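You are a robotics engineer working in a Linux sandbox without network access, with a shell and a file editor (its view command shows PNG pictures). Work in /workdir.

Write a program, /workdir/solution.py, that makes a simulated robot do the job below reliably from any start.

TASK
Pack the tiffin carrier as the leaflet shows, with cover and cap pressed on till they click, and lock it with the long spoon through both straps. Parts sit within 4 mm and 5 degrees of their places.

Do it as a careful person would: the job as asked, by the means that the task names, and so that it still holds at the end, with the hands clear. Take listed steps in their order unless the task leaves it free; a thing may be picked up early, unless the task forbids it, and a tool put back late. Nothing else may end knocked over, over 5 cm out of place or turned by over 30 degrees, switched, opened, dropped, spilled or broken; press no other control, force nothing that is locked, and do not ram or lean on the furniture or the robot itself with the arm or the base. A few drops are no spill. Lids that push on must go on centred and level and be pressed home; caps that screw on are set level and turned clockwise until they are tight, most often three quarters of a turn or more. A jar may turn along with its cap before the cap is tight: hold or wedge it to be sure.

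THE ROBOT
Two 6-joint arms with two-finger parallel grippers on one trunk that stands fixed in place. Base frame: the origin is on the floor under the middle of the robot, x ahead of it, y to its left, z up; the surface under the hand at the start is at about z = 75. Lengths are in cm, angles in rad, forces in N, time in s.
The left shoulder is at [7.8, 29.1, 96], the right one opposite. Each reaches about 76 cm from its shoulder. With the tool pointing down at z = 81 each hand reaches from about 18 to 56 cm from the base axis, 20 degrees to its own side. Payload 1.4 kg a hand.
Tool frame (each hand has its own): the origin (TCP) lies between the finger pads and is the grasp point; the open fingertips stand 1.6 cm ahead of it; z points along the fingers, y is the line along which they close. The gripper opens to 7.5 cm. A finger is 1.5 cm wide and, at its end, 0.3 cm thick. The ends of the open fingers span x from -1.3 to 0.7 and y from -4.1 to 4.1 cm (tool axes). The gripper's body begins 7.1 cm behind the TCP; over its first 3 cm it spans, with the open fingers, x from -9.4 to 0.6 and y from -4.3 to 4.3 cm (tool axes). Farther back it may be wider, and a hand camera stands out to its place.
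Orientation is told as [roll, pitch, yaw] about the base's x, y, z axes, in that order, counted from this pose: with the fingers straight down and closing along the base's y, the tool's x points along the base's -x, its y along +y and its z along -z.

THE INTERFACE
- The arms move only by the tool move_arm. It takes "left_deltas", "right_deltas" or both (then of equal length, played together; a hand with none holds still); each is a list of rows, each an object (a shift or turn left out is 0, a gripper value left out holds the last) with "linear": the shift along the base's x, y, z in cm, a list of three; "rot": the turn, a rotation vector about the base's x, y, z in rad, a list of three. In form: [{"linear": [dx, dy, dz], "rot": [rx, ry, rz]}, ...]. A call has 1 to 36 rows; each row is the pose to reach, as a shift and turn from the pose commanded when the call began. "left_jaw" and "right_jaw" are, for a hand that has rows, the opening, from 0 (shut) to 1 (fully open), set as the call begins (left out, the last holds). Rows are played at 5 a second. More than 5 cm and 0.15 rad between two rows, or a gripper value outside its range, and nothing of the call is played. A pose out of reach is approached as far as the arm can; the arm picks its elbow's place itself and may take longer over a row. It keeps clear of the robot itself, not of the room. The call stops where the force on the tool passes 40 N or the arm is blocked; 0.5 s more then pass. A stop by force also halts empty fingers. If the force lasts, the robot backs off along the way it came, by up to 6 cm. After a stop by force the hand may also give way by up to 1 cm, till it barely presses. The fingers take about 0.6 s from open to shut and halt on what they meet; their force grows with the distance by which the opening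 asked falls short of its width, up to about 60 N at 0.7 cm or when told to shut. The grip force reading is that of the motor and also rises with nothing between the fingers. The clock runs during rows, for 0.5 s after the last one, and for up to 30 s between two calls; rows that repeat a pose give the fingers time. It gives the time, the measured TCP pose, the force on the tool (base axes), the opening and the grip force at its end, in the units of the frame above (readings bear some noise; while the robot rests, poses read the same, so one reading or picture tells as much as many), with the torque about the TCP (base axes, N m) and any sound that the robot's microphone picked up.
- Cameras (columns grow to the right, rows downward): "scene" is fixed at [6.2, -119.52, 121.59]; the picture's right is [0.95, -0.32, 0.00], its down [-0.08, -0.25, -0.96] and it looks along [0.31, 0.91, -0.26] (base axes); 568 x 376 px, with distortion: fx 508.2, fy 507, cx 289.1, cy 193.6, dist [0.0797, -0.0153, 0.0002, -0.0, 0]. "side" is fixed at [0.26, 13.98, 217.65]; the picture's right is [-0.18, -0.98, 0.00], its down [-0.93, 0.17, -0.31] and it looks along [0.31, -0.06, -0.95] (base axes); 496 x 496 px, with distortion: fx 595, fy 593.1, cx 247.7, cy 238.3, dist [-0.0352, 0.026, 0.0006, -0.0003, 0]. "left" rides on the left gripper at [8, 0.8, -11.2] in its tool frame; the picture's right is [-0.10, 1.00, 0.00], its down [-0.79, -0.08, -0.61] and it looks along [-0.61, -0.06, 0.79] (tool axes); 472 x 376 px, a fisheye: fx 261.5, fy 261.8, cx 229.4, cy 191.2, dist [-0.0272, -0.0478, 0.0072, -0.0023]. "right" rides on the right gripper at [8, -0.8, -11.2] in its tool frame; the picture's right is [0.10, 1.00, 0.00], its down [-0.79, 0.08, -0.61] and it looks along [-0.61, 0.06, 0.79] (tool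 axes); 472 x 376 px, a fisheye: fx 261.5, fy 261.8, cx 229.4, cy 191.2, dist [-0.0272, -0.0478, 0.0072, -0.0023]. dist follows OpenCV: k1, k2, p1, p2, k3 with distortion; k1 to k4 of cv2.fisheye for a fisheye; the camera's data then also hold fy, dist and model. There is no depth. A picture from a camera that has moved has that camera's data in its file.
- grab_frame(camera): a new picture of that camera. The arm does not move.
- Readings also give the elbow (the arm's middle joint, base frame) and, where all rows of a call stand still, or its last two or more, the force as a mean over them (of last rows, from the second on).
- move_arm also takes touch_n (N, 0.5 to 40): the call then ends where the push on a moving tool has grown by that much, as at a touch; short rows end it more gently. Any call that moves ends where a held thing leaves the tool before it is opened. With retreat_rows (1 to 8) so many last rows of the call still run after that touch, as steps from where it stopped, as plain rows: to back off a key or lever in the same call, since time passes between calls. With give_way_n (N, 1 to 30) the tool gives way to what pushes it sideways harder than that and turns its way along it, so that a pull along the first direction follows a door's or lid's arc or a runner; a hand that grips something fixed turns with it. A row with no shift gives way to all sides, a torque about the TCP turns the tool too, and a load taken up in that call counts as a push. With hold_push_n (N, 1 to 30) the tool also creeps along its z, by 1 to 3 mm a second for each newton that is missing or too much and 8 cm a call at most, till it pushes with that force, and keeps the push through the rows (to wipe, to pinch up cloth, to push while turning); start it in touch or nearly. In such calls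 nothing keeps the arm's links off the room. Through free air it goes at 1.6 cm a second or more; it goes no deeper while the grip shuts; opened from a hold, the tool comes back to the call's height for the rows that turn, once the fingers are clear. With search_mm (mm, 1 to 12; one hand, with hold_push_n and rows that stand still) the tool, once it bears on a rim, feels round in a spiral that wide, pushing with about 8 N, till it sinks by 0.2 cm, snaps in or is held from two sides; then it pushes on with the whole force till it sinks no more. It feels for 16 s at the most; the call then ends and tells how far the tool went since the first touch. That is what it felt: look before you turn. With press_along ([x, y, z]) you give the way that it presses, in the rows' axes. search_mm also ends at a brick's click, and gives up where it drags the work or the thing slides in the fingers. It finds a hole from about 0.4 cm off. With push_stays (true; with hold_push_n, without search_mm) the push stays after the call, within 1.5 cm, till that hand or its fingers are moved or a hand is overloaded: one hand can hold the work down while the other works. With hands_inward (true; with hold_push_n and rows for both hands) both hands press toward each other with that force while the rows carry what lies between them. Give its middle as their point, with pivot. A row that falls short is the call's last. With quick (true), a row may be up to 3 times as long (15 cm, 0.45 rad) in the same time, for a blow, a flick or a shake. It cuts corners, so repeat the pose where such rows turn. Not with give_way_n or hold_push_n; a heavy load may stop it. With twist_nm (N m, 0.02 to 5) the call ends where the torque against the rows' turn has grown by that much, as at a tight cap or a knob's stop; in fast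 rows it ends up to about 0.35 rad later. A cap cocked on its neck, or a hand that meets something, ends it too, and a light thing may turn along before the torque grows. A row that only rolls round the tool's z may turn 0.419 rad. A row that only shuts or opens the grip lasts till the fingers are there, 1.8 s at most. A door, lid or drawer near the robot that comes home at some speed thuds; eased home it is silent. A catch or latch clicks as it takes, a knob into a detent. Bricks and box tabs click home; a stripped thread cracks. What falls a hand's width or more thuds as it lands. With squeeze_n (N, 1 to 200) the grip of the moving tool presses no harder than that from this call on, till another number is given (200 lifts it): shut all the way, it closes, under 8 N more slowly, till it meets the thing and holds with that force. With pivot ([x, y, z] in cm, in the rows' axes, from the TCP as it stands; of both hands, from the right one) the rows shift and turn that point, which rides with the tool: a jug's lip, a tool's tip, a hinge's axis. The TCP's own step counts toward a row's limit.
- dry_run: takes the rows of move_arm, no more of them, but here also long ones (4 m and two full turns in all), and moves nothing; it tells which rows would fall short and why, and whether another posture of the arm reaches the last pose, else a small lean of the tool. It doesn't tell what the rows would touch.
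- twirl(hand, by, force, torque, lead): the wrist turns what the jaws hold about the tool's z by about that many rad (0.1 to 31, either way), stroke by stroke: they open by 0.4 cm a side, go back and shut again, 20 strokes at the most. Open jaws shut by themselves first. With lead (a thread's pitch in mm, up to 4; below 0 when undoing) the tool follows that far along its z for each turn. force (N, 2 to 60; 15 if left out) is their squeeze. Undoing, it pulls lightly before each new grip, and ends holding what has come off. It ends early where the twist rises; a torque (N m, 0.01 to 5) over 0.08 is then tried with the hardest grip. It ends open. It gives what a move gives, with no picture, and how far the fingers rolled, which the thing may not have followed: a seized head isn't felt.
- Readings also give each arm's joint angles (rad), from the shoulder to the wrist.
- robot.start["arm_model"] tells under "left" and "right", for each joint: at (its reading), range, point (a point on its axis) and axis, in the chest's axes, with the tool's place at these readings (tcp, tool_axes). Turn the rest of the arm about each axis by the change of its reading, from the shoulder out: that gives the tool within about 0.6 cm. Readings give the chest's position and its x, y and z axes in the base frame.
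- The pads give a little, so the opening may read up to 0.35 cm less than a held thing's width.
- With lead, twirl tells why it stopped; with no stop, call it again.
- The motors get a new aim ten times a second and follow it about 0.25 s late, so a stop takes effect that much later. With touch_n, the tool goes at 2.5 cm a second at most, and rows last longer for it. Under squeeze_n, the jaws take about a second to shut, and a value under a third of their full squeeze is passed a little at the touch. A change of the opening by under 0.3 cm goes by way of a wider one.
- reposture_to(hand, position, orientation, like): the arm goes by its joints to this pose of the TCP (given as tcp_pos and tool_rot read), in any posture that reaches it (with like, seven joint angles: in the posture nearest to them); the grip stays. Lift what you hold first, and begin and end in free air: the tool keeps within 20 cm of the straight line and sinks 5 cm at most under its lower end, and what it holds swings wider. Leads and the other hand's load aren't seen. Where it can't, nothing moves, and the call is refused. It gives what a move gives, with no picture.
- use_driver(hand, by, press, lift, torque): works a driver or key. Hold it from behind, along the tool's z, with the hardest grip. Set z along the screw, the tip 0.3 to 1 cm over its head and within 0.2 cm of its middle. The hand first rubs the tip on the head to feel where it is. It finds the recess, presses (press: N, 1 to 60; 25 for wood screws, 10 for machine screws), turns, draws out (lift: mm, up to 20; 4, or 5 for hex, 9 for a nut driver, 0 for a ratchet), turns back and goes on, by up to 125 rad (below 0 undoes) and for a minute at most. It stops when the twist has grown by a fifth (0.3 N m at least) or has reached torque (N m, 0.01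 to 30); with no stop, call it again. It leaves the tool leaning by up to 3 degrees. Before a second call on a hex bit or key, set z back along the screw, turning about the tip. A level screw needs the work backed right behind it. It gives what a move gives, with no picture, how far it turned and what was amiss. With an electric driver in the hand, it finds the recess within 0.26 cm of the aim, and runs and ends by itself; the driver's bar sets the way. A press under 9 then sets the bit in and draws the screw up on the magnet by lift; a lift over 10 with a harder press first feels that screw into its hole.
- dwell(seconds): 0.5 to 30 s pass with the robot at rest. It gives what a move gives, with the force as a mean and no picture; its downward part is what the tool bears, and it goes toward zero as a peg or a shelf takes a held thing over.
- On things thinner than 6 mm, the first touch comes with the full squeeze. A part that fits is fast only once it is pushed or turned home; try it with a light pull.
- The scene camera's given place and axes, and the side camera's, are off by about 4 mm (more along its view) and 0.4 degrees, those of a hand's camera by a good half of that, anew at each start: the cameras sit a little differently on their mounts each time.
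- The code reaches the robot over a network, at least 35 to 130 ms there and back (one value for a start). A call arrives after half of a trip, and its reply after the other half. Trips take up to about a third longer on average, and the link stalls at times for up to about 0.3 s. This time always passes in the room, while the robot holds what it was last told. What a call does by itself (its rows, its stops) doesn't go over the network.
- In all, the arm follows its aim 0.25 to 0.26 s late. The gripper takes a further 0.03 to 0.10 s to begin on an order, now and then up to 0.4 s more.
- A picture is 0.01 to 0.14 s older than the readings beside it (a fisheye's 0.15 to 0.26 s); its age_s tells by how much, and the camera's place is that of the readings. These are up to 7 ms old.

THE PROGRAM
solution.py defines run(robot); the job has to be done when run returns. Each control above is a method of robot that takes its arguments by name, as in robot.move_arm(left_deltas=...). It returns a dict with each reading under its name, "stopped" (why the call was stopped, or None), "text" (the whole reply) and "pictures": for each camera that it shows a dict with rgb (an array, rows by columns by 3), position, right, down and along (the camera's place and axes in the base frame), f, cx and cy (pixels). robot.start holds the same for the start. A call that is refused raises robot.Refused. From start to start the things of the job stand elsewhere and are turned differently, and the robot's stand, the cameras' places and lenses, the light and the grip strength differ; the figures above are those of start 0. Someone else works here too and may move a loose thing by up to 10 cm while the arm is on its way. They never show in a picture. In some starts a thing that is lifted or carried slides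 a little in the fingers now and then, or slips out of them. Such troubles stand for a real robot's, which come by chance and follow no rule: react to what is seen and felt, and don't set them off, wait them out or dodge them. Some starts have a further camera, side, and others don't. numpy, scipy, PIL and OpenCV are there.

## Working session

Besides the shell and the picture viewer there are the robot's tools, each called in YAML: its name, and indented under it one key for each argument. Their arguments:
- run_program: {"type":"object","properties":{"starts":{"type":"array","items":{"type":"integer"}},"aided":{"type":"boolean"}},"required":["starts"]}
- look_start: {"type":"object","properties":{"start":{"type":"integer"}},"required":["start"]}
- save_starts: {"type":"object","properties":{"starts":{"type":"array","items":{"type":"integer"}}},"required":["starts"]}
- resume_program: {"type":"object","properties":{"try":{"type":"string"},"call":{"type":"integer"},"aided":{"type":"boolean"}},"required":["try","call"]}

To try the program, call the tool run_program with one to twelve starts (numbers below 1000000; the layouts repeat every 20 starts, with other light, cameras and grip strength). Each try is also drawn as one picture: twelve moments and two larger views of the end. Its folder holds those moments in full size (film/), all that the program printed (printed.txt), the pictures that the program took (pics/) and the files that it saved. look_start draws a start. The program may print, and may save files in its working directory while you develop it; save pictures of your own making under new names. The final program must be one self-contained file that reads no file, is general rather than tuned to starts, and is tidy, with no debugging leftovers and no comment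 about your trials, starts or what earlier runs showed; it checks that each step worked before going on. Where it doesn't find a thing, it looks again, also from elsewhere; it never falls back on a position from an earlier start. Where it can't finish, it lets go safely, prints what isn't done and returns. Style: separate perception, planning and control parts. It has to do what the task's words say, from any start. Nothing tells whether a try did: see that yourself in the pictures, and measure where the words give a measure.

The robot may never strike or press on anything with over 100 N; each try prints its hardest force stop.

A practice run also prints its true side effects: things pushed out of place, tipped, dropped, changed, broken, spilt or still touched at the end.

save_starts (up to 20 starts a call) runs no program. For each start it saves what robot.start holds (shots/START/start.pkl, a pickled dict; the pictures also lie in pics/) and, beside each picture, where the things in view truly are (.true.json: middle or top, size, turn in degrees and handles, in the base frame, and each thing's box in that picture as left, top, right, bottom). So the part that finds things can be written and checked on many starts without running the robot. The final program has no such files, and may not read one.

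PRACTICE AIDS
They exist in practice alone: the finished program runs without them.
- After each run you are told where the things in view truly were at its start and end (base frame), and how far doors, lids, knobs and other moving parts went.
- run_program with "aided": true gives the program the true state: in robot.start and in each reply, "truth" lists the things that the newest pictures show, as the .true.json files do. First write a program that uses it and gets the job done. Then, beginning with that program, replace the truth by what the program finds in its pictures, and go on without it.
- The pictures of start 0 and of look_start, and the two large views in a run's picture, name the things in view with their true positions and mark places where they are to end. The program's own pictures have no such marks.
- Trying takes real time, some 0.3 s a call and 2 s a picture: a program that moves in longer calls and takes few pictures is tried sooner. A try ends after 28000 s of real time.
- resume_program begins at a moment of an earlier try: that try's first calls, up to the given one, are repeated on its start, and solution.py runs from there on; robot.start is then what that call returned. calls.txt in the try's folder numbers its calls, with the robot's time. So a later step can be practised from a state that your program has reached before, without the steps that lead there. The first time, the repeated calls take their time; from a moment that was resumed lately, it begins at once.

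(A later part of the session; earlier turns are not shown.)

```bash
cd /workdir; cat src/f_world.py
```

```text
# ======================================================================================
# Perception 3: one Kalman filter for the arms' hidden errors and the poses of all things.
# ======================================================================================

HANDS = ('left', 'right')


def spread_of(shift, rise, tilt, yaw):
    return np.diag(np.square([shift, shift, rise, tilt, tilt, yaw]))


class Posture:
    """What an arm reads at one moment, and the side from which each joint came."""

    def __init__(self, joints, side, opening, load=0.0):
        self.joints, self.side, self.opening, self.load = np.array(joints), np.array(side), opening, load


class View:
    """A hand camera's picture with the postures of both arms."""

    def __init__(self, picture, postures):
        self.picture, self.hand, self.postures = picture, picture.camera, postures


class World:
    """Poses are kept in the axes of a parent: the room (None), a hand or another thing."""
    OFFSET, SAG, PLAY, DRIFT, MOUNT, BASE = (slice(6 * i, 6 * i + 6) for i in range(6))
    ERRORS = np.array([[0, 0, 0, 0, 0, 0], [0, 0.8, 1.0, 1.8, 4, 0], [-2.6, -1.0, -0.6, -0.4, -1.4, -0.4],
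                       [0, 0, 0, 0, 0, 0], [0, 0, 0, -3, 0, 0], [0, 0, 0, 0, -15, 0]]).ravel() * 1e-3
    DOUBTS = np.array([[10, 10, 10, 35, 30, 42], [0, 0.7, 0.8, 2.5, 2.5, 2.5], [0.5, 0.5, 0.5, 0.6, 0.6, 0.6],
                       [0.8, 0.8, 1, 1.3, 1.3, 1.3], [170, 170, 200, 4, 4, 4], [1100, 800, 500, 5, 7, 0]]).ravel() * 1e-3
    FLOOR = spread_of(0.025, 0.04, 0.005, 0.004)

    def __init__(self, kinematics, mounts, postures):
        self.kinematics, self.mounts, self.postures = kinematics, mounts, dict(postures)
        self.errors = {hand: self.ERRORS.copy() for hand in HANDS}
        self.index = {hand: slice(36 * i, 36 * i + 36) for i, hand in enumerate(HANDS)}
        self.index.update({name: slice(72 + 6 * i, 78 + 6 * i) for i, name in enumerate(SHAPES)})
        self.spread = np.diag(np.concatenate([self.DOUBTS, self.DOUBTS, np.zeros(6 * len(SHAPES))]) ** 2)
        self.local, self.parent = {}, {}
        for hand in HANDS:
            ahead = pose(kinematics[hand].base + (32, 0, -11), TOOL_DOWN)
            self.postures[hand] = Posture(kinematics[hand].solve(ahead), np.zeros(6), 0)
            self.tell(None, hand, ahead, (0.4, 0.4, 0.4, 1, 1, 1))
        self.postures = dict(postures)

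    def copy(self):
        other = copy.copy(self)
        other.postures = dict(self.postures)
        other.errors = {hand: errors.copy() for hand, errors in self.errors.items()}
        other.spread, other.local, other.parent = self.spread.copy(), dict(self.local), dict(self.parent)
        return other

    def adopt(self, other):
        self.__dict__.update(other.__dict__)

    def assume(self, postures):
        """The arms are now in these postures; the unexplained part of their errors fades with the way gone."""
        for hand, posture in postures.items():
            way = np.linalg.norm(posture.joints - self.postures[hand].joints)
            kept = np.exp(-way / 0.4 - (0.08 if way > 1e-4 else 0))
            drift = np.arange(len(self.spread))[self.index[hand]][self.DRIFT]
            self.errors[hand][self.DRIFT] *= kept
            self.spread[drift] *= kept
            self.spread[:, drift] *= kept
            self.spread[drift, drift] += (1 - kept ** 2) * self.DOUBTS[self.DRIFT] ** 2
            self.postures[hand] = posture

    def _causes(self, hand, posture):
        torques = self.kinematics[hand].weight_torques(posture.joints, posture.load)
        return np.hstack([np.eye(6), np.diag(torques), np.diag(posture.side), np.eye(6)])

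    def joint_error(self, hand, posture=None):
        return self._causes(hand, posture or self.postures[hand]) @ self.errors[hand][:24]

    def true_joints(self, hand):
        return self.postures[hand].joints + self.joint_error(hand)

    def mount(self, hand):
        return twisted(self.mounts[hand], self.errors[hand][self.MOUNT])

    def stand(self, hand):
        """Carries poses from the axes of the arm's own model into the room."""
        foot = pose(self.kinematics[hand].base)
        return twisted(foot, self.errors[hand][self.BASE]) @ inverse(foot)

    def pose(self, name):
        """The pose in the room of a thing or a hand."""
        if name is None:
            return np.eye(4)
        if name in HANDS:
            return self.stand(name) @ self.kinematics[name].tool(self.true_joints(name))
        return self.pose(self.parent[name]) @ self.local[name]

    def camera(self, hand):
        return self.pose(hand) @ self.mount(hand)

    def _slope(self, name):
        """How the twist of a pose follows from the filter's unknowns."""
        if name in self.local:
            slope = adjoint(inverse(self.local[name])) @ self._slope(self.parent[name])
            slope[:, self.index[name]] += np.eye(6)
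            return slope
        slope = np.zeros((6, len(self.spread)))
        if name is not None:
            arm, joints, own = self.kinematics[name], self.true_joints(name), slope[:, self.index[name]]
            own[:, :24] = arm.jacobian(joints) @ self._causes(name, self.postures[name])
            own[:, self.BASE] = adjoint(inverse(arm.tool(joints)) @ pose(arm.base))
        return slope

    def _between(self, base, name):
        relative = inverse(self.pose(base)) @ self.pose(name)
        return relative, self._slope(name) - adjoint(inverse(relative)) @ self._slope(base)

    def between(self, base, name):
        """A thing's pose in the axes of another, with its covariance."""
        relative, slope = self._between(base, name)
        return relative, slope @ self.spread @ slope.T

    def _from_camera(self, hand, name):
        relative, slope = self._between(hand, name)
        relative = inverse(self.mount(hand)) @ relative
        slope[:, self.index[hand]][:, self.MOUNT] -= adjoint(inverse(relative))
        return relative, slope

    def put(self, name, local, spread, parent=None):
        """Starts a thing afresh."""
        index = self.index[name]
        self.spread[index] = self.spread[:, index] = 0
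        self.spread[index, index] = spread
        self.local[name], self.parent[name] = local, parent

    def revise(self, name, change):
        """Changes a thing's estimate by a pose in its own axes, for another that looks much the same."""
        lever, index = adjoint(inverse(change)), self.index[name]
        self.local[name] = self.local[name] @ change
        self.spread[index] = lever @ self.spread[index]
        self.spread[:, index] = self.spread[:, index] @ lever.T

    def over_boards(self, points):
        """How far inside the nearest board's edge each point is."""
        inside = np.full(np.shape(points)[:-1], -np.inf)
        for board in BOARDS:
            if board in self.local:
                off = np.abs(apply(inverse(self.local[board]), points)[..., :2]) - BOARD_HALF
                inside = np.maximum(inside, -np.linalg.norm(np.maximum(off, 0), axis=-1) - np.minimum(off.max(-1), 0))
        return inside

    def board_corners(self):
        return np.array([apply(self.local[board], SHAPES[board].solids[0].points) for board in BOARDS])

    def beyond_boards(self, points):
        """How far each point is beyond the far edges of the boards."""
        ends = self.board_corners()
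        order = np.argsort(ends[:, :, 1].mean(1))
        return points[..., 0] - np.interp(points[..., 1], ends[order, :, 1].mean(1), ends[order, :, 0].max(1))

    def before_boards(self, points):
        """How far each point is short of the boards' near edge, where the table soon ends."""
        return self.board_corners()[..., 0].min() - points[..., 0]

    def rest_pose(self, name, place):
        """How a thing would rest here; None where it may lean on a board's edge."""
        inside = self.over_boards(apply(place, X[None] * ([[-8], [7]] if name == 'spoon' else 0)))
        level = upright((*place[:2, 3], TABLE + BOARD * (inside.min() > 1.0)), yaw_of(place))
        if name in BOARDS or (name == 'frame' and inside.min() <= 1.0):
            return upright((*place[:2, 3], TABLE), yaw_of(place))
        if name == 'spoon' and place[2, 3] > TABLE + SPOON_REST - 0.45:
            return upright((*place[:2, 3], TABLE + SPOON_REST), yaw_of(place))
        if inside.min() <= 1.0 and inside.max() >= -RADII[name] - 0.7:
            return None
        return level @ SPOON_LYING if name == 'spoon' else level

    def settle(self, name):
        """Takes in that a thing rests on the table or a board, a cap or pot perhaps on its side or head, unless it plainly does not."""
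        place, spread = self.between(None, name)
        rest, quarters = self.rest_pose(name, place), round(2 * tilt_of(place) / np.pi) * (name in ROLLING)
        if rest is None:
            return
        askew = quarters * np.pi / 2 - tilt_of(place)
        if quarters:
            tipped = turn(askew * unit(np.cross(Z, place[:3, 2]))) @ place[:3, :3]
            rest = pose(rest[:3, 3] + Z * (RADII[name], HEIGHTS[name])[quarters - 1], tipped)
        up = place[2, :3]
        if -1.5 < place[2, 3] - rest[2, 3] < 0.1 + 3 * np.sqrt(up @ spread[:3, :3] @ up) and abs(askew) < (0.25 if quarters else 0.15):
            self.tell(None, name, rest, (9, 9, 0.03, 0.003, 0.003, 9), place[:3, :3].T)

    def lower(self, name, doubt):
        """A thing has dropped onto what is below it, within this many cm of straight down."""
        place = upright((*self.pose(name)[:2, 3], TABLE), yaw_of(self.pose(name)))
        rest = self.rest_pose(name, place)
        self.put(name, place if rest is None else rest, spread_of(doubt, doubt / 3, doubt / 10, doubt / 5))

    def topmost(self, name):
        """The highest of the parts that stand on a thing, or the thing itself."""
        return max([name] + [self.topmost(child) for child in self.children(name) if child != 'spoon'], key=lambda part: self.pose(part)[2, 3])

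    def children(self, name):
        return [child for child, parent in self.parent.items() if parent == name]

    def held(self):
        return [name for name, parent in self.parent.items() if parent in HANDS]

    def attach(self, name, parent):
        """From now on the thing rides with this parent."""
        relative, slope = self._between(parent, name)
        change = np.eye(len(self.spread))
        change[self.index[name]] = slope
        self.spread = change @ self.spread @ change.T
        self.local[name], self.parent[name] = relative, parent

    def shake(self, name, size):
        """The thing may have slid or rocked by about this many cm, in the fingers or on what it stands on."""
        if self.parent[name] in HANDS:
            lever = adjoint(inverse(self.local[name]))
            spread = lever @ spread_of(size, size, size / 4, size / 4) @ lever.T
        else:
            spread = spread_of(size, size / 3, size / 12, size / 5)
        self.spread[self.index[name], self.index[name]] += spread

    def _correct(self, slope, pull, shrink):
        cross = self.spread @ slope.T
        step = cross @ pull
        self.spread -= cross @ shrink @ cross.T
        self.spread = (self.spread + self.spread.T) / 2
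        for hand in HANDS:
            self.errors[hand] += step[self.index[hand]]
        for name in self.local:
            self.local[name] = twisted(self.local[name], step[self.index[name]])

    def tell(self, base, name, relative, doubts, axes=np.eye(3)):
        """Takes in that a thing has this pose in the axes of another, with a doubt for its shift along and its turn about each of some axes."""
        expected, slope = self._between(base, name)
        noise = adjoint(pose(0 * Z, axes)) * doubts
        shrink = np.linalg.inv(slope @ self.spread @ slope.T + noise @ noise.T)
        self._correct(slope, shrink @ twist_between(expected, relative), shrink)

    def hider(self, hand, but=None):
        """Tells which points, in the camera's axes, lie behind a gripper or a thing."""
        camera = self.camera(hand)
        blockers = [(Shape([], hand_solids(self.postures[h].opening)[:7 if h == hand else None]), self.pose(h)) for h in HANDS]
        blockers += [(SHAPES[name], self.pose(name)) for name in self.local if name != but and name not in BOARDS]

        def hidden(points):
            behind = np.zeros(len(points), bool)
            for shape, place in blockers:
                seen_from = inverse(place) @ camera
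                behind |= shape.hides(apply(seen_from, points), seen_from[:3, 3], margin=0.2)
            return behind
        return hidden

    def fit(self, view, name):
        """Fits a thing where the filter expects it; None if too little of it would be in sight."""
        expected, slope = self._from_camera(view.hand, name)
        margin = -250 if name in BOARDS else -70
        if expected[2, 3] < 0 or not view.picture.holds(view.picture.project(expected[:3, 3]), margin):
            return None
        spread = slope @ self.spread @ slope.T + self.FLOOR
        hidden = self.hider(view.hand, name)
        fit = fit_shape(view.picture, SHAPES[name], expected, spread, hidden)
        if fit is None or fit.count < 20:
            return None
        off = twist_between(expected, fit.relative)
        fit.surprise = float(off @ np.linalg.solve(spread, off))
        fit.likeness = view.picture.likeness(SHAPES[name], fit.relative, hidden)
        return fit

    def accept(self, view, name, fit):
        expected, slope = self._from_camera(view.hand, name)
        spread = slope @ self.spread @ slope.T + self.FLOOR
        pull = np.linalg.solve(spread, twist_between(expected, fit.relative))
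        self._correct(slope, pull, np.linalg.solve(np.eye(6) + fit.information @ spread, fit.information))
```

```bash
cd /workdir; cat src/g_find.py src/h_grips.py
```

```text
# ======================================================================================
# Perception 4: searching whole pictures for a thing, and testing each lead in all views.
# ======================================================================================

def edge_field(rgb, seen, blur):
    """A picture's edges as complex numbers of doubled direction."""
    log = np.log(rgb + 25)
    slope = cv2.Sobel(log, -1, 0, 1, scale=0.25) + 1j * cv2.Sobel(log, -1, 1, 0, scale=0.25)
    doubled = (slope * slope).mean(-1)
    field = doubled / (np.abs(doubled) + 0.05 ** 2) * seen
    return (cv2.GaussianBlur(field.real, (0, 0), blur) + 1j * cv2.GaussianBlur(field.imag, (0, 0), blur)).astype(np.complex64)


class Layer:
    """A picture laid onto a level plane."""

    def __init__(self, picture, camera, z, step, nearer=0.0):
        self.picture, self.step = picture, step
        self.places = np.stack(np.meshgrid(np.arange(14, 74, step), camera[1, 3] + np.arange(-42, 42, step), [z], indexing='ij'), -1)[:, :, 0]
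        self.rays = self.places - camera[:3, 3]
        pixels = picture.project((self.rays - nearer * unit(self.rays * (1, 1, 0))) @ camera[:3, :3])
        self.seen = picture.holds(pixels) & (np.linalg.norm(self.rays, axis=-1) < -3.2 * self.rays[..., 2])
        self.rgb = np.maximum(picture.sample(pixels, picture.smooth), 0)

    def edges(self, blur):
        return edge_field(self.rgb, self.seen, blur)

    def colour(self, patch):
        return (patch.likeness(self.picture.tones(self.rgb)) * self.seen).astype(np.float32)

    def uprights(self):
        """Edges that run toward the point under the camera, as those of upright things do."""
        across = -np.exp(-2j * np.arctan2(self.rays[..., 1], self.rays[..., 0]))
        return cv2.dilate((self.edges(0.7) * across).real.astype(np.float32), np.ones((3, 3)))


def gathered(field, offsets, factors):
    """At each place, the mean of the field at some offsets (in cells) from it."""
    offsets = np.rint(offsets[:, :2]).astype(int)
    pad = np.abs(offsets).max()
    padded, (rows, columns) = np.pad(field, pad), field.shape
    total = sum(f * padded[i:i + rows, j:j + columns] for (i, j), f in zip(offsets + pad, factors))
    return total.real / len(offsets)


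def leads_in(picture, camera, name, top, floor, allowed):
    """The two likeliest poses of a thing, known by its topmost part, at allowed places; in the camera's axes, each with a score."""
    shape, step = SHAPES[top], 0.6 if name in BOARDS else 0.3
    points, normals = shape.sketch
    level = floor + (seat_height(top) - seat_height(name) if top != name else 0)
    layer = Layer(picture, camera, level + points[0, 2], step)
    edges = layer.edges(1.3 if name in BOARDS else 0.7)
    patches = [patch for patch in shape.patches if patch.normals[0, 2] > 0.5]
    colours = [Layer(picture, camera, level + patch.points[0, 2], step).colour(patch) for patch in patches]

    def score_at(yaw):
        R = turn(Z * yaw).T / step
        factors = np.exp(-2j * (np.arctan2(normals[:, 1], normals[:, 0]) + yaw)).astype(np.complex64)
        score = np.maximum(gathered(edges, points @ R, factors), 0)
        for patch, colour in zip(patches, colours):
            score *= gathered(colour, patch.points @ R, itertools.repeat(1))
        return score

    if name == 'frame':
        plate, yaws = cv2.dilate(score_at(0), np.ones((3, 3))), np.arange(0, np.pi, 0.1)
        straps = np.mean([Layer(picture, camera, TABLE + z, step).uprights() for z in np.arange(2, 14, 2.2)], 0)
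        offsets = [turn(Z * yaw)[:, 0] * np.mean(STRAP_FACES) / step for yaw in yaws]
        scores = [plate * np.minimum(gathered(straps, o[None], [1]), gathered(straps, -o[None], [1])) for o in offsets]
    else:
        yaws = np.arange(0, np.pi if name in BOARDS else 2 * np.pi if name == 'spoon' else 0.01, 0.07)
        scores = [score_at(yaw) for yaw in yaws]
    best, headings, leads = np.max(scores, 0) * allowed(layer.places), np.argmax(scores, 0), []
    if name in TINS:
        best *= 0.4 + cv2.blur(Layer(picture, camera, floor + 1.2, step, TIN_RADIUS).colour(shape.patches[-1]), (3, 3))
    for _ in range(2):
        cell = np.unravel_index(np.argmax(best), best.shape)
        place = layer.places[cell]
        leads.append((float(best[cell]), inverse(camera) @ upright((place[0], place[1], floor), yaws[headings[cell]])))
        best[np.linalg.norm(layer.places - place, axis=-1) < (15 if name in BOARDS else 3)] = 0
    return leads


def tumbled_leads(picture, camera, name, middles, attitudes):
    """The likeliest poses of a round part that has its middle at one of some places and one of some attitudes; as above."""
    shape, to_camera, leads = SHAPES[name], inverse(camera), []
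    edges = edge_field(picture.rgb, 1, 1.2)
    colours = [patch.likeness(picture.tones(picture.smooth)) for patch in shape.patches]
    middles = apply(to_camera, middles)
    middles = middles[picture.holds(picture.project(middles), 12)]
    cells = np.unique(np.round(unit(middles) / 0.25), axis=0, return_inverse=True)[1].ravel()
    for group in (middles[cells == cell] for cell in np.unique(cells)):
        centre, pixels = group.mean(0), picture.project(group)
        sizes = np.linalg.norm(centre) / np.linalg.norm(group, axis=1)[:, None, None]

        def under(image, relative, points):
            at = pixels[:, None] + sizes * (picture.project(apply(relative, points)) - picture.project(centre))
            return image[tuple(np.clip(np.rint(at[..., 1 - i]).astype(int), 0, image.shape[i] - 1) for i in (0, 1))]
        for attitude in attitudes:
            relative = pose(centre, to_camera[:3, :3] @ attitude) @ pose(-Z * HEIGHTS[name] / 2)
            eye = inverse(relative)[:3, 3]
            outline = shape.edges(eye)[::2]
            along = np.subtract(*(picture.project(apply(relative, outline.points + step * outline.along)) for step in (0.01, 0)))
            turned = -np.exp(-2j * np.arctan2(along[:, 0], along[:, 1])) * outline.weight
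            score = np.maximum((under(edges, relative, outline.points) @ turned).real, 0) / (outline.weight.sum() + 8)
            facing = [patch.facing(eye) for patch in shape.patches]
            score *= np.min([under(colour, relative, patch.points[seen]).mean(1) for colour, patch, seen
                             in zip(colours, shape.patches, facing) if seen.any()], 0)
            leads.append((float(score.max()), shifted(relative, group[np.argmax(score)] - centre)))
    return [(score, relative @ side) for score, relative in sorted(leads, key=lambda lead: -lead[0])[:2] for side in (np.eye(4), overturn(name))]


def attitudes_at(*tilts):
    """Turns that tip the upright axis by these angles, toward all sides."""
    return [turn(tilt * side) for tilt in tilts for side in ring(1, 0, max(1, round(16 * np.sin(tilt))))]


GOOD, LIKELY, SURE = 0.55, 0.15, 0.55


def agreement(fit):
    """From 0 to 1: how well a fit's edges agree with the picture and its pose with what was expected."""
    return 0.0 if fit is None else fit.share() * min(1.0, 25 / (fit.surprise + 1e-9))


def quality(fit):
    """The same, counting the colours too."""
    return 0.0 if fit is None else agreement(fit) * min(1.0, fit.likeness / 0.4)


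def take_in(world, view, name, least):
    """Fits a thing where it is expected and accepts the fit if it agrees well enough."""
    fit = world.fit(view, name)
    if agreement(fit) > least:
        world.accept(view, name, fit)
    return fit


class Finder:
    MOST_LEADS = 10

    def __init__(self, world):
        self.world = world

    def find(self, name, views, near=None, least=LIKELY):
        """Takes over the result of a search if enough speaks for it; tells whether so."""
        evidence, found = self.search(name, views, near)
        if evidence > least:
            self.world.adopt(found)
        return evidence > least

    def search(self, name, views, near=None, dropped=False):
        """Searches the views for a thing, if need be only around a place. Returns the evidence for the best find, and the world with it."""
        world, best, most, explained = self.world, None, 0.0, []
        top = world.topmost(name) if name in world.local else name
        leads = self._leads(views, leads_in, [(name, top, *ground) for ground in self._grounds(name, near)])
        if dropped and name in ROLLING:
            leads += self._leads(views, tumbled_leads, [(name, *lair) for lair in self._lairs(name, near)])
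        for view, relative in leads:
            if sum(self._same(trial, name, view, relative) for trial in explained) >= 2:
                continue
            trial = world.copy()
            evidence = self._test(trial, name, top, view, relative, views)
            if evidence > 0.5:
                explained.append(trial)
            if evidence > most and (name in world.local or name != 'spoon' or trial.over_boards(spines(name, trial.pose(name)[None])).min() > 2):
                best, most = trial, evidence
        if best is not None:
            if dropped and name == 'cap' and self._right_way_round(best, views) < 0:
                best.revise(name, overturn(name))
            best.settle(name)
            best.assume(self.world.postures)
        return most, best

    @staticmethod
    def _right_way_round(world, views):
        """How much speaks for the cap lying as it is thought to: only its hollow side shows an inner rim."""
        votes = 0.0
        for view in views:
            world.assume(view.postures)
            fit = world.fit(view, 'cap')
            facing = unit(inverse(fit.relative)[:3, 3])[2] if agreement(fit) > GOOD else 0.0
            if abs(facing) > 0.45:
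                relative = fit.relative @ overturn('cap') if facing > 0 else fit.relative
                hollow = fit_shape(view.picture, SHAPES['cap'], relative, spread_of(0.1, 0.1, 0.03, 0.001), world.hider(view.hand, 'cap'))
                if hollow is not None:
                    votes += facing * (0.55 - hollow.share(EARS)) * np.sum(hollow.scan.edges.group == EARS)
        return votes

    def _leads(self, views, search, cases):
        world, leads = self.world.copy(), []
        for view, case in itertools.product(views, cases):
            world.assume(view.postures)
            leads += [(score, view, relative) for score, relative in search(view.picture, world.camera(view.hand), *case) if score > 0.02]
        return [lead[1:] for lead in sorted(leads, key=lambda lead: -lead[0])[:self.MOST_LEADS]]

    def in_carrier(self, name, places):
        """Whether a part at each place would be in or on the carrier, which has to be ready for it."""
        world = self.world
        ready = name in SEATS and all(world.parent.get(part) == SEATS[part][0] for part in ORDER[:ORDER.index(name)])
        reach = 8 if name == 'spoon' else 4.5 if name in ROLLING else 3
        return ready & (np.linalg.norm(places[..., :2] - world.pose('frame')[:2, 3], axis=-1) < reach)

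    def _grounds(self, name, near):
        """The heights at which a thing may stand, each with a test of the places where it may."""
        floors = [0 if name in BOARDS else SPOON_REST if name == 'spoon' else BOARD / 2] + [0.75] * (name == 'spoon' and near is not None)
        grounds = [(TABLE + floor, functools.partial(self._allowed, name, near)) for floor in floors]
        if near is not None and name != 'frame' and self.in_carrier(name, self.world.pose('frame')[:3, 3]):
            seat = self.world.pose('frame')[2, 3] + seat_height(name)
            highest = STRAP_TOP - TIN_EARS[0] - seat_height(name) if name in TINS else 0 if name == 'spoon' else 2
            grounds += [(seat + rise, functools.partial(self.in_carrier, name)) for rise in np.arange(0, highest + 1, 2)]
        return grounds

    def _lairs(self, name, near):
        """Where the middle of a part may be that lies on its side, on its head, or anyhow in the top tin; each with those attitudes."""
        world, frame = self.world, self.world.pose('frame')[:3, 3]
        places = corners(np.arange(18, 74, 0.4), np.arange(-64, 64, 0.4), (TABLE,))
        places = places[np.linalg.norm(places - frame, axis=1) > PLATE_RADIUS]
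        if near is not None:
            places = places[np.linalg.norm(places[:, :2] - near[:2], axis=1) < 22]
        places[:, 2] += BOARD * (world.over_boards(places) > 0)
        lairs = [(places + Z * RADII[name], attitudes_at(np.pi / 2)), (places + Z * HEIGHTS[name] / 2, attitudes_at(np.pi))]
        inside = frame + corners(*[np.arange(-4, 4.1, 0.35)] * 2, seat_height('bread') + np.arange(1.0, 5.1, 0.6))
        if self.in_carrier(name, frame):
            lairs.append((inside[self.in_carrier(name, inside)], attitudes_at(*np.arange(1, 9) * np.pi / 8)))
        return lairs

    def _allowed(self, name, near, places):
        world = self.world
        allowed = np.ones(places.shape[:-1], bool)
        for other in world.local:
            rivals = (other in BOARDS) == (name in BOARDS) if near is None else name == 'frame' and other in EARED
            if rivals and other not in ('spoon', name) and world.parent[other] is None:
                allowed &= np.linalg.norm(places[..., :2] - world.pose(other)[:2, 3], axis=-1) > RADII.get(other, 15)
        if name in BOARDS:
            return allowed
        if near is not None:
            return (np.linalg.norm(places[..., :2] - near[:2], axis=-1) < 20) & (world.beyond_boards(places) < 7)
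        return allowed & (world.over_boards(places) > 2 if name == 'spoon' and name not in world.local else world.beyond_boards(places) < 4.5)

    @staticmethod
    def _same(trial, name, view, relative):
        trial.assume(view.postures)
        apart = trial.camera(view.hand) @ relative - trial.pose(name)
        return np.linalg.norm(apart[:2, 3]) < 3.5 and np.linalg.norm(apart[:3, 2]) < 0.5

    def _test(self, trial, name, top, view, relative, views):
        """Takes a lead for true and sums up how much the views speak for or against it."""
        trial.assume(view.postures)
        place = trial.camera(view.hand) @ relative
        trial.put(name, place, self._doubt(trial, name, place))
        trial.tell(view.hand, name, inverse(trial.pose(view.hand)) @ place, (0.9, 0.9, 1.5, 1, 1, 0.15))
        if name in EARED or name == 'frame':
            self._turn_to_ears(trial, name, view)
        evidence = 0.0
        for other in sorted(views, key=lambda v: np.linalg.norm(v.picture.given[:3, 3] - place[:3, 3]) * (v is not view)):
            trial.assume(other.postures)
            for part in dict.fromkeys((top, name)):
                fit = trial.fit(other, part)
                if quality(fit) > GOOD:
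                    trial.accept(other, part, fit)
                elif other is view and part == top:
                    return 0.0
                if fit is not None:
                    merit = 2 * (quality(fit) - 0.72) if name == 'spoon' else quality(fit) - 0.48
                    evidence += merit * min(2 if name in ROLLING else 1, fit.scan.weight.sum() / 40)
        return evidence

    @staticmethod
    def _doubt(world, name, place):
        rest = world.rest_pose(name, place)
        if tilt_of(place) > 0.2:
            return spread_of(10, 10, 0.25, 0.001)
        if name in BOARDS:
            return spread_of(10, 0.02, 0.001, 1)
        if name == 'spoon':
            return spread_of(10, 0.05, 0.005, 1) if abs(place[2, 3] - TABLE - SPOON_REST) < 0.1 else spread_of(10, 0.5, 0.08, 1)
        level = rest is not None and abs(rest[2, 3] - place[2, 3]) < 0.6
        return spread_of(10, 0.5 if place[2, 3] < TABLE + 1 else 0.9, 0.02 if level else 0.2, 0.001 if name in ROUND else 1)

    @staticmethod
    def _turn_to_ears(trial, name, view):
        fit = trial.fit(view, name)
        if fit is None:
            return
        hidden, spread = trial.hider(view.hand, name), spread_of(0.1, 0.1, 0.015, 0.12)
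        fits = [fit_shape(view.picture, SHAPES[name], fit.relative @ upright((0, 0, 0), yaw), spread, hidden)
                for yaw in np.arange(12) * np.pi / 12]
        best = max(filter(None, fits), key=lambda f: f.share() + f.share(EARS), default=fit)
        trial.revise(name, upright((0, 0, 0), yaw_of(inverse(trial.pose(name)) @ trial.camera(view.hand) @ best.relative)))


# ======================================================================================
# Planning 1: where the parts belong, how they can be gripped, and what room they take.
# ======================================================================================

WIDTHS = {'frame': 0.3, 'cover': 2 * KNOB_RADIUS, 'cap': 2 * CAP_RADIUS, 'pot': 2 * POT_RADIUS, 'lid': 0.78,
          'spoon': 2 * BOWL_RADII[1], **{tin: 0.3 for tin in TINS}}
MASSES = {'frame': 0.35, 'dal': 0.21, 'cover': 0.02, 'rice': 0.19, 'bread': 0.1, 'pot': 0.03, 'cap': 0.01, 'lid': 0.08, 'spoon': 0.03}
GRIP_SPARE, RELEASE_SPARE = 2.0, 1.0
TIN_MOUTH = np.vstack([ring(4.5, z, 110) for z in (2.2, 3.1)] + [ring(radius, TIN_HEIGHT, 110) for radius in np.arange(4.5, 6.1, 0.25)])
SPOON_RESTS = corners((-6, 4.3), np.linspace(-1.6, 1.6, 5), (-0.2, -0.8))


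def grip_at(point, heading, lean, tip, roll=0.0):
    """The tool's pose with its pads on a point and its fingertips at a height."""
    R = tool_axes(heading, lean, roll)
    height = tip + 1.6 * np.cos(lean) + 0.7 * abs(np.sin(lean)) + 2 * abs(np.sin(roll))
    return pose(point + R[:, 2] * (height - point[2]) / R[2, 2], R)


@functools.lru_cache(None)
def grips_of(name):
    """Tool poses in the thing's axes, and a cost for how much less sure each grip is."""
    leans, sides, grips = (0.0, 0.15, 0.3, 0.45, 0.6, 0.75), (np.pi / 2, -np.pi / 2), []
    if name in TINS:
        for side, off, way, lean in itertools.product(sides, (-0.35, -0.17, 0, 0.17, 0.35), sides, leans):
            wall = turn(Z * (side + off)) @ (4.62, 0, 3.3)
            grips.append((grip_at(wall, side + off + way, lean, 2.5), abs(off) + 3 * (lean - 0.3) ** 2))
    elif name in ROUND:
        height, tips = {'cover': (1.0, (0.58,)), 'cap': (0.6, (0.22, 0.4)), 'pot': (1.9, (1.2, 1.6))}[name]
        for heading, lean, tip in itertools.product(np.arange(24) * np.pi / 12, (-0.15,) + leans, tips):
            grips.append((grip_at(Z * height, heading, lean, tip), 4 * (lean - 0.2) ** 2 + 3 * (tip - tips[0])))
    elif name == 'lid':
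        grips = [(grip_at(Z * LID_BAR, way, lean, 2.2), 3 * (lean - 0.2) ** 2) for way in sides for lean in leans]
    elif name == 'frame':
        for x, way, lean in itertools.product((1, -1), sides, leans + (0.9,)):
            grips.append((grip_at(np.array([x * np.mean(STRAP_FACES), 0, 12.8]), way, lean, 11.6), 3 * (lean - 0.3) ** 2))
    else:
        for way, off, lean, (roll, tip) in itertools.product((np.pi, 0), (0, 0.3, -0.3, 0.55, -0.55), leans[1:],
                                                             ((0, -1.15), (0.15, -1.15), (-0.15, -1.15), (0, -0.6), (0, -0.33))):
            cost = 3 * abs(off) + 12 * abs(roll) + (3 * (lean - 0.45) ** 2 if tip < -1 else 2 + 6 * (tip + 0.6) + 3 * lean)
            grips.append((grip_at(BOWL, way + off, lean, tip, roll), cost))
    return np.array([grip for grip, _ in grips]), np.array([cost for _, cost in grips])


def odd_grips(name, place):
    """The same for a cap or pot in any attitude: across its width, or across the top of a cap that stands on edge."""
    axis, middle, grips = place[:3, 2], apply(place, Z * HEIGHTS[name] / 2), []
    top = middle + RADII[name] * unit(Z - axis * axis[2])
    for heading, lean in itertools.product(np.arctan2(axis[1], axis[0]) + np.arange(24) * np.pi / 12, np.arange(-0.6, 0.8, 0.15)):
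        ahead, across = turn(Z * heading).T[:2]
        askew = abs(across @ axis)
        if askew < 0.3:
            for depth, off in itertools.product((0.1, 0.35, 0.7), (0, 0.3, -0.3, 0.6, -0.6)):
                grips.append((grip_at(middle + off * ahead, heading, lean, middle[2] - depth - RADII[name] * askew),
                              20 * askew ** 2 + 6 * off ** 2 + 6 * (0.7 - depth) * (1.1 - abs(axis[2]))))
        elif askew > 0.85 and name == 'cap' and abs(lean) < 0.4:
            for depth, off in itertools.product((0.25, 0.5, 0.8, 1.2), (0, 0.3, -0.3)):
                grips.append((grip_at(top + off * across, heading, lean, top[2] - depth), 10 * (1 - askew) + 3 * (1.2 - depth) + 3 * lean ** 2))
    return inverse(place) @ np.array([grip for grip, _ in grips]), np.array([cost for _, cost in grips])


def width_of(name, grip):
    """How wide a thing is between the fingers."""
    return CAP_HEIGHT if name == 'cap' and abs(grip[2, 1]) > 0.7 else WIDTHS[name]


def unsteadiness(name, tilts):
    """A cost for letting go of a cap or pot that is tilted; it is 6 where it would no longer fall upright."""
    return 6 * np.square(tilts / np.arctan2(RADII[name], HEIGHTS[name] / 2))


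@functools.lru_cache(None)
def cloud_of(name):
    """Points on those parts of a thing that a hand could run into."""
    if name == 'frame':
        heights = np.linspace(0.6, STRAP_TOP, 19)
        return np.vstack([corners((5.65, -5.65), (-0.8, 0.8), heights), ring(PLATE_RADIUS, PLATE, 16)])
    if name == 'spoon':
        return np.vstack([spaced((SPOON_TIP, 0, 0.1), (5, 0, 0.1), 0.8), ring(1, 0, 10) * BOWL_RADII + BOWL])
    if name == 'lid':
        return np.vstack([ring(LID_RADIUS, 0.5, 24), corners((6.2, -6.2), (-1.2, 1.2), (0.7,)),
                          corners((0,), np.linspace(-2.3, 2.3, 6), (2.4, LID_BAR + 0.3))])
    if name in TINS:
        rolls = corners((-2, -1, 0, 1, 2), (-3.1, -2.4, 2.4, 3.1), (1.7,) if name == 'bread' else ())
        return np.vstack([ring(TIN_RADIUS, TIN_HEIGHT, 32), ring(TIN_RADIUS, 1.5, 16), corners((6.2, -6.2), (-1.2, 1.2), TIN_EARS[1:]), rolls])
    if name == 'cover':
        return np.vstack([ring(COVER_RADIUS, COVER_HEIGHT, 24), ring(KNOB_RADIUS, KNOB_TOP, 6)])
    return np.vstack([ring(RADII[name], HEIGHTS[name], 16), ring(RADII[name], 0, 16)])


@functools.lru_cache(None)
def bulk_of(name):
    """A convex solid around a thing."""
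    points = cloud_of(name)
    outline = points[ConvexHull(points[:, :2]).vertices][::2 if name != 'spoon' else 1]
    ends = points[np.abs(points[:, 0]) > 5.5]
    zs = (-0.5, 0.3) if name == 'spoon' else (0, points[:, 2].max())
    return Block(np.vstack([np.vstack([outline, ends]) * (1, 1, 0) + Z * z for z in zs]))


def spine_of(name):
    """Points within a thing's radius of which all of it lies, seen from above."""
    return spaced((-8, 0, 0), (7.5, 0, 0), 1.5) if name == 'spoon' else np.zeros((1, 3))


def seat_poses(name):
    """The equally good poses of a part in the axes of what it sits on."""
    yaws = np.arange(24) * np.pi / 12 if name in ROUND else (0, np.pi)
    return np.array([upright((0, 0, 0), yaw) @ pose(SEATS[name][1]) for yaw in yaws])


def seat_error(name, local):
    """How far a part, posed in the axes of what it sits on, is shifted and turned from its seat."""
    miss = min((twist_between(seat, local) for seat in seat_poses(name)), key=lambda twist: np.linalg.norm(twist[3:]))
    return float(np.linalg.norm(miss[:3])), tilt_of(local) if name in ROUND else float(np.linalg.norm(miss[3:]))


def gates_of(name):
    """The narrow places on a part's way in: how far before the seat each comes, and the points of the part that meet it."""
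    if name == 'spoon':
        return [(x - SPOON_TIP - SEATS[name][1][0], SPOON_TIP * X[None]) for x in (STRAP_FACES[1], -STRAP_FACES[0])]
    if name in EARED:
        ear = (LID_EARS if name == 'lid' else TIN_EARS)[0]
        return [(STRAP_TOP - ear - seat_height(name), corners((5.6, -5.6), (0,), (ear,)))]
    return [({'cover': TIN_HEIGHT, 'pot': RING_TOP, 'cap': POT_HEIGHT}[name] - SEATS[name][1][2], ring(RADII[name], 0, 8))]


def run_up(name):
    """The straight way by which a part comes to its seat, from the seat back to its start, in the part's axes."""
    if name == 'spoon':
        return X * (gates_of(name)[0][0] + 2.5)
    return Z * ((seat_height('lid') + 1.5 if name in ROLLING else STRAP_TOP + 1.2) - seat_height(name))
```

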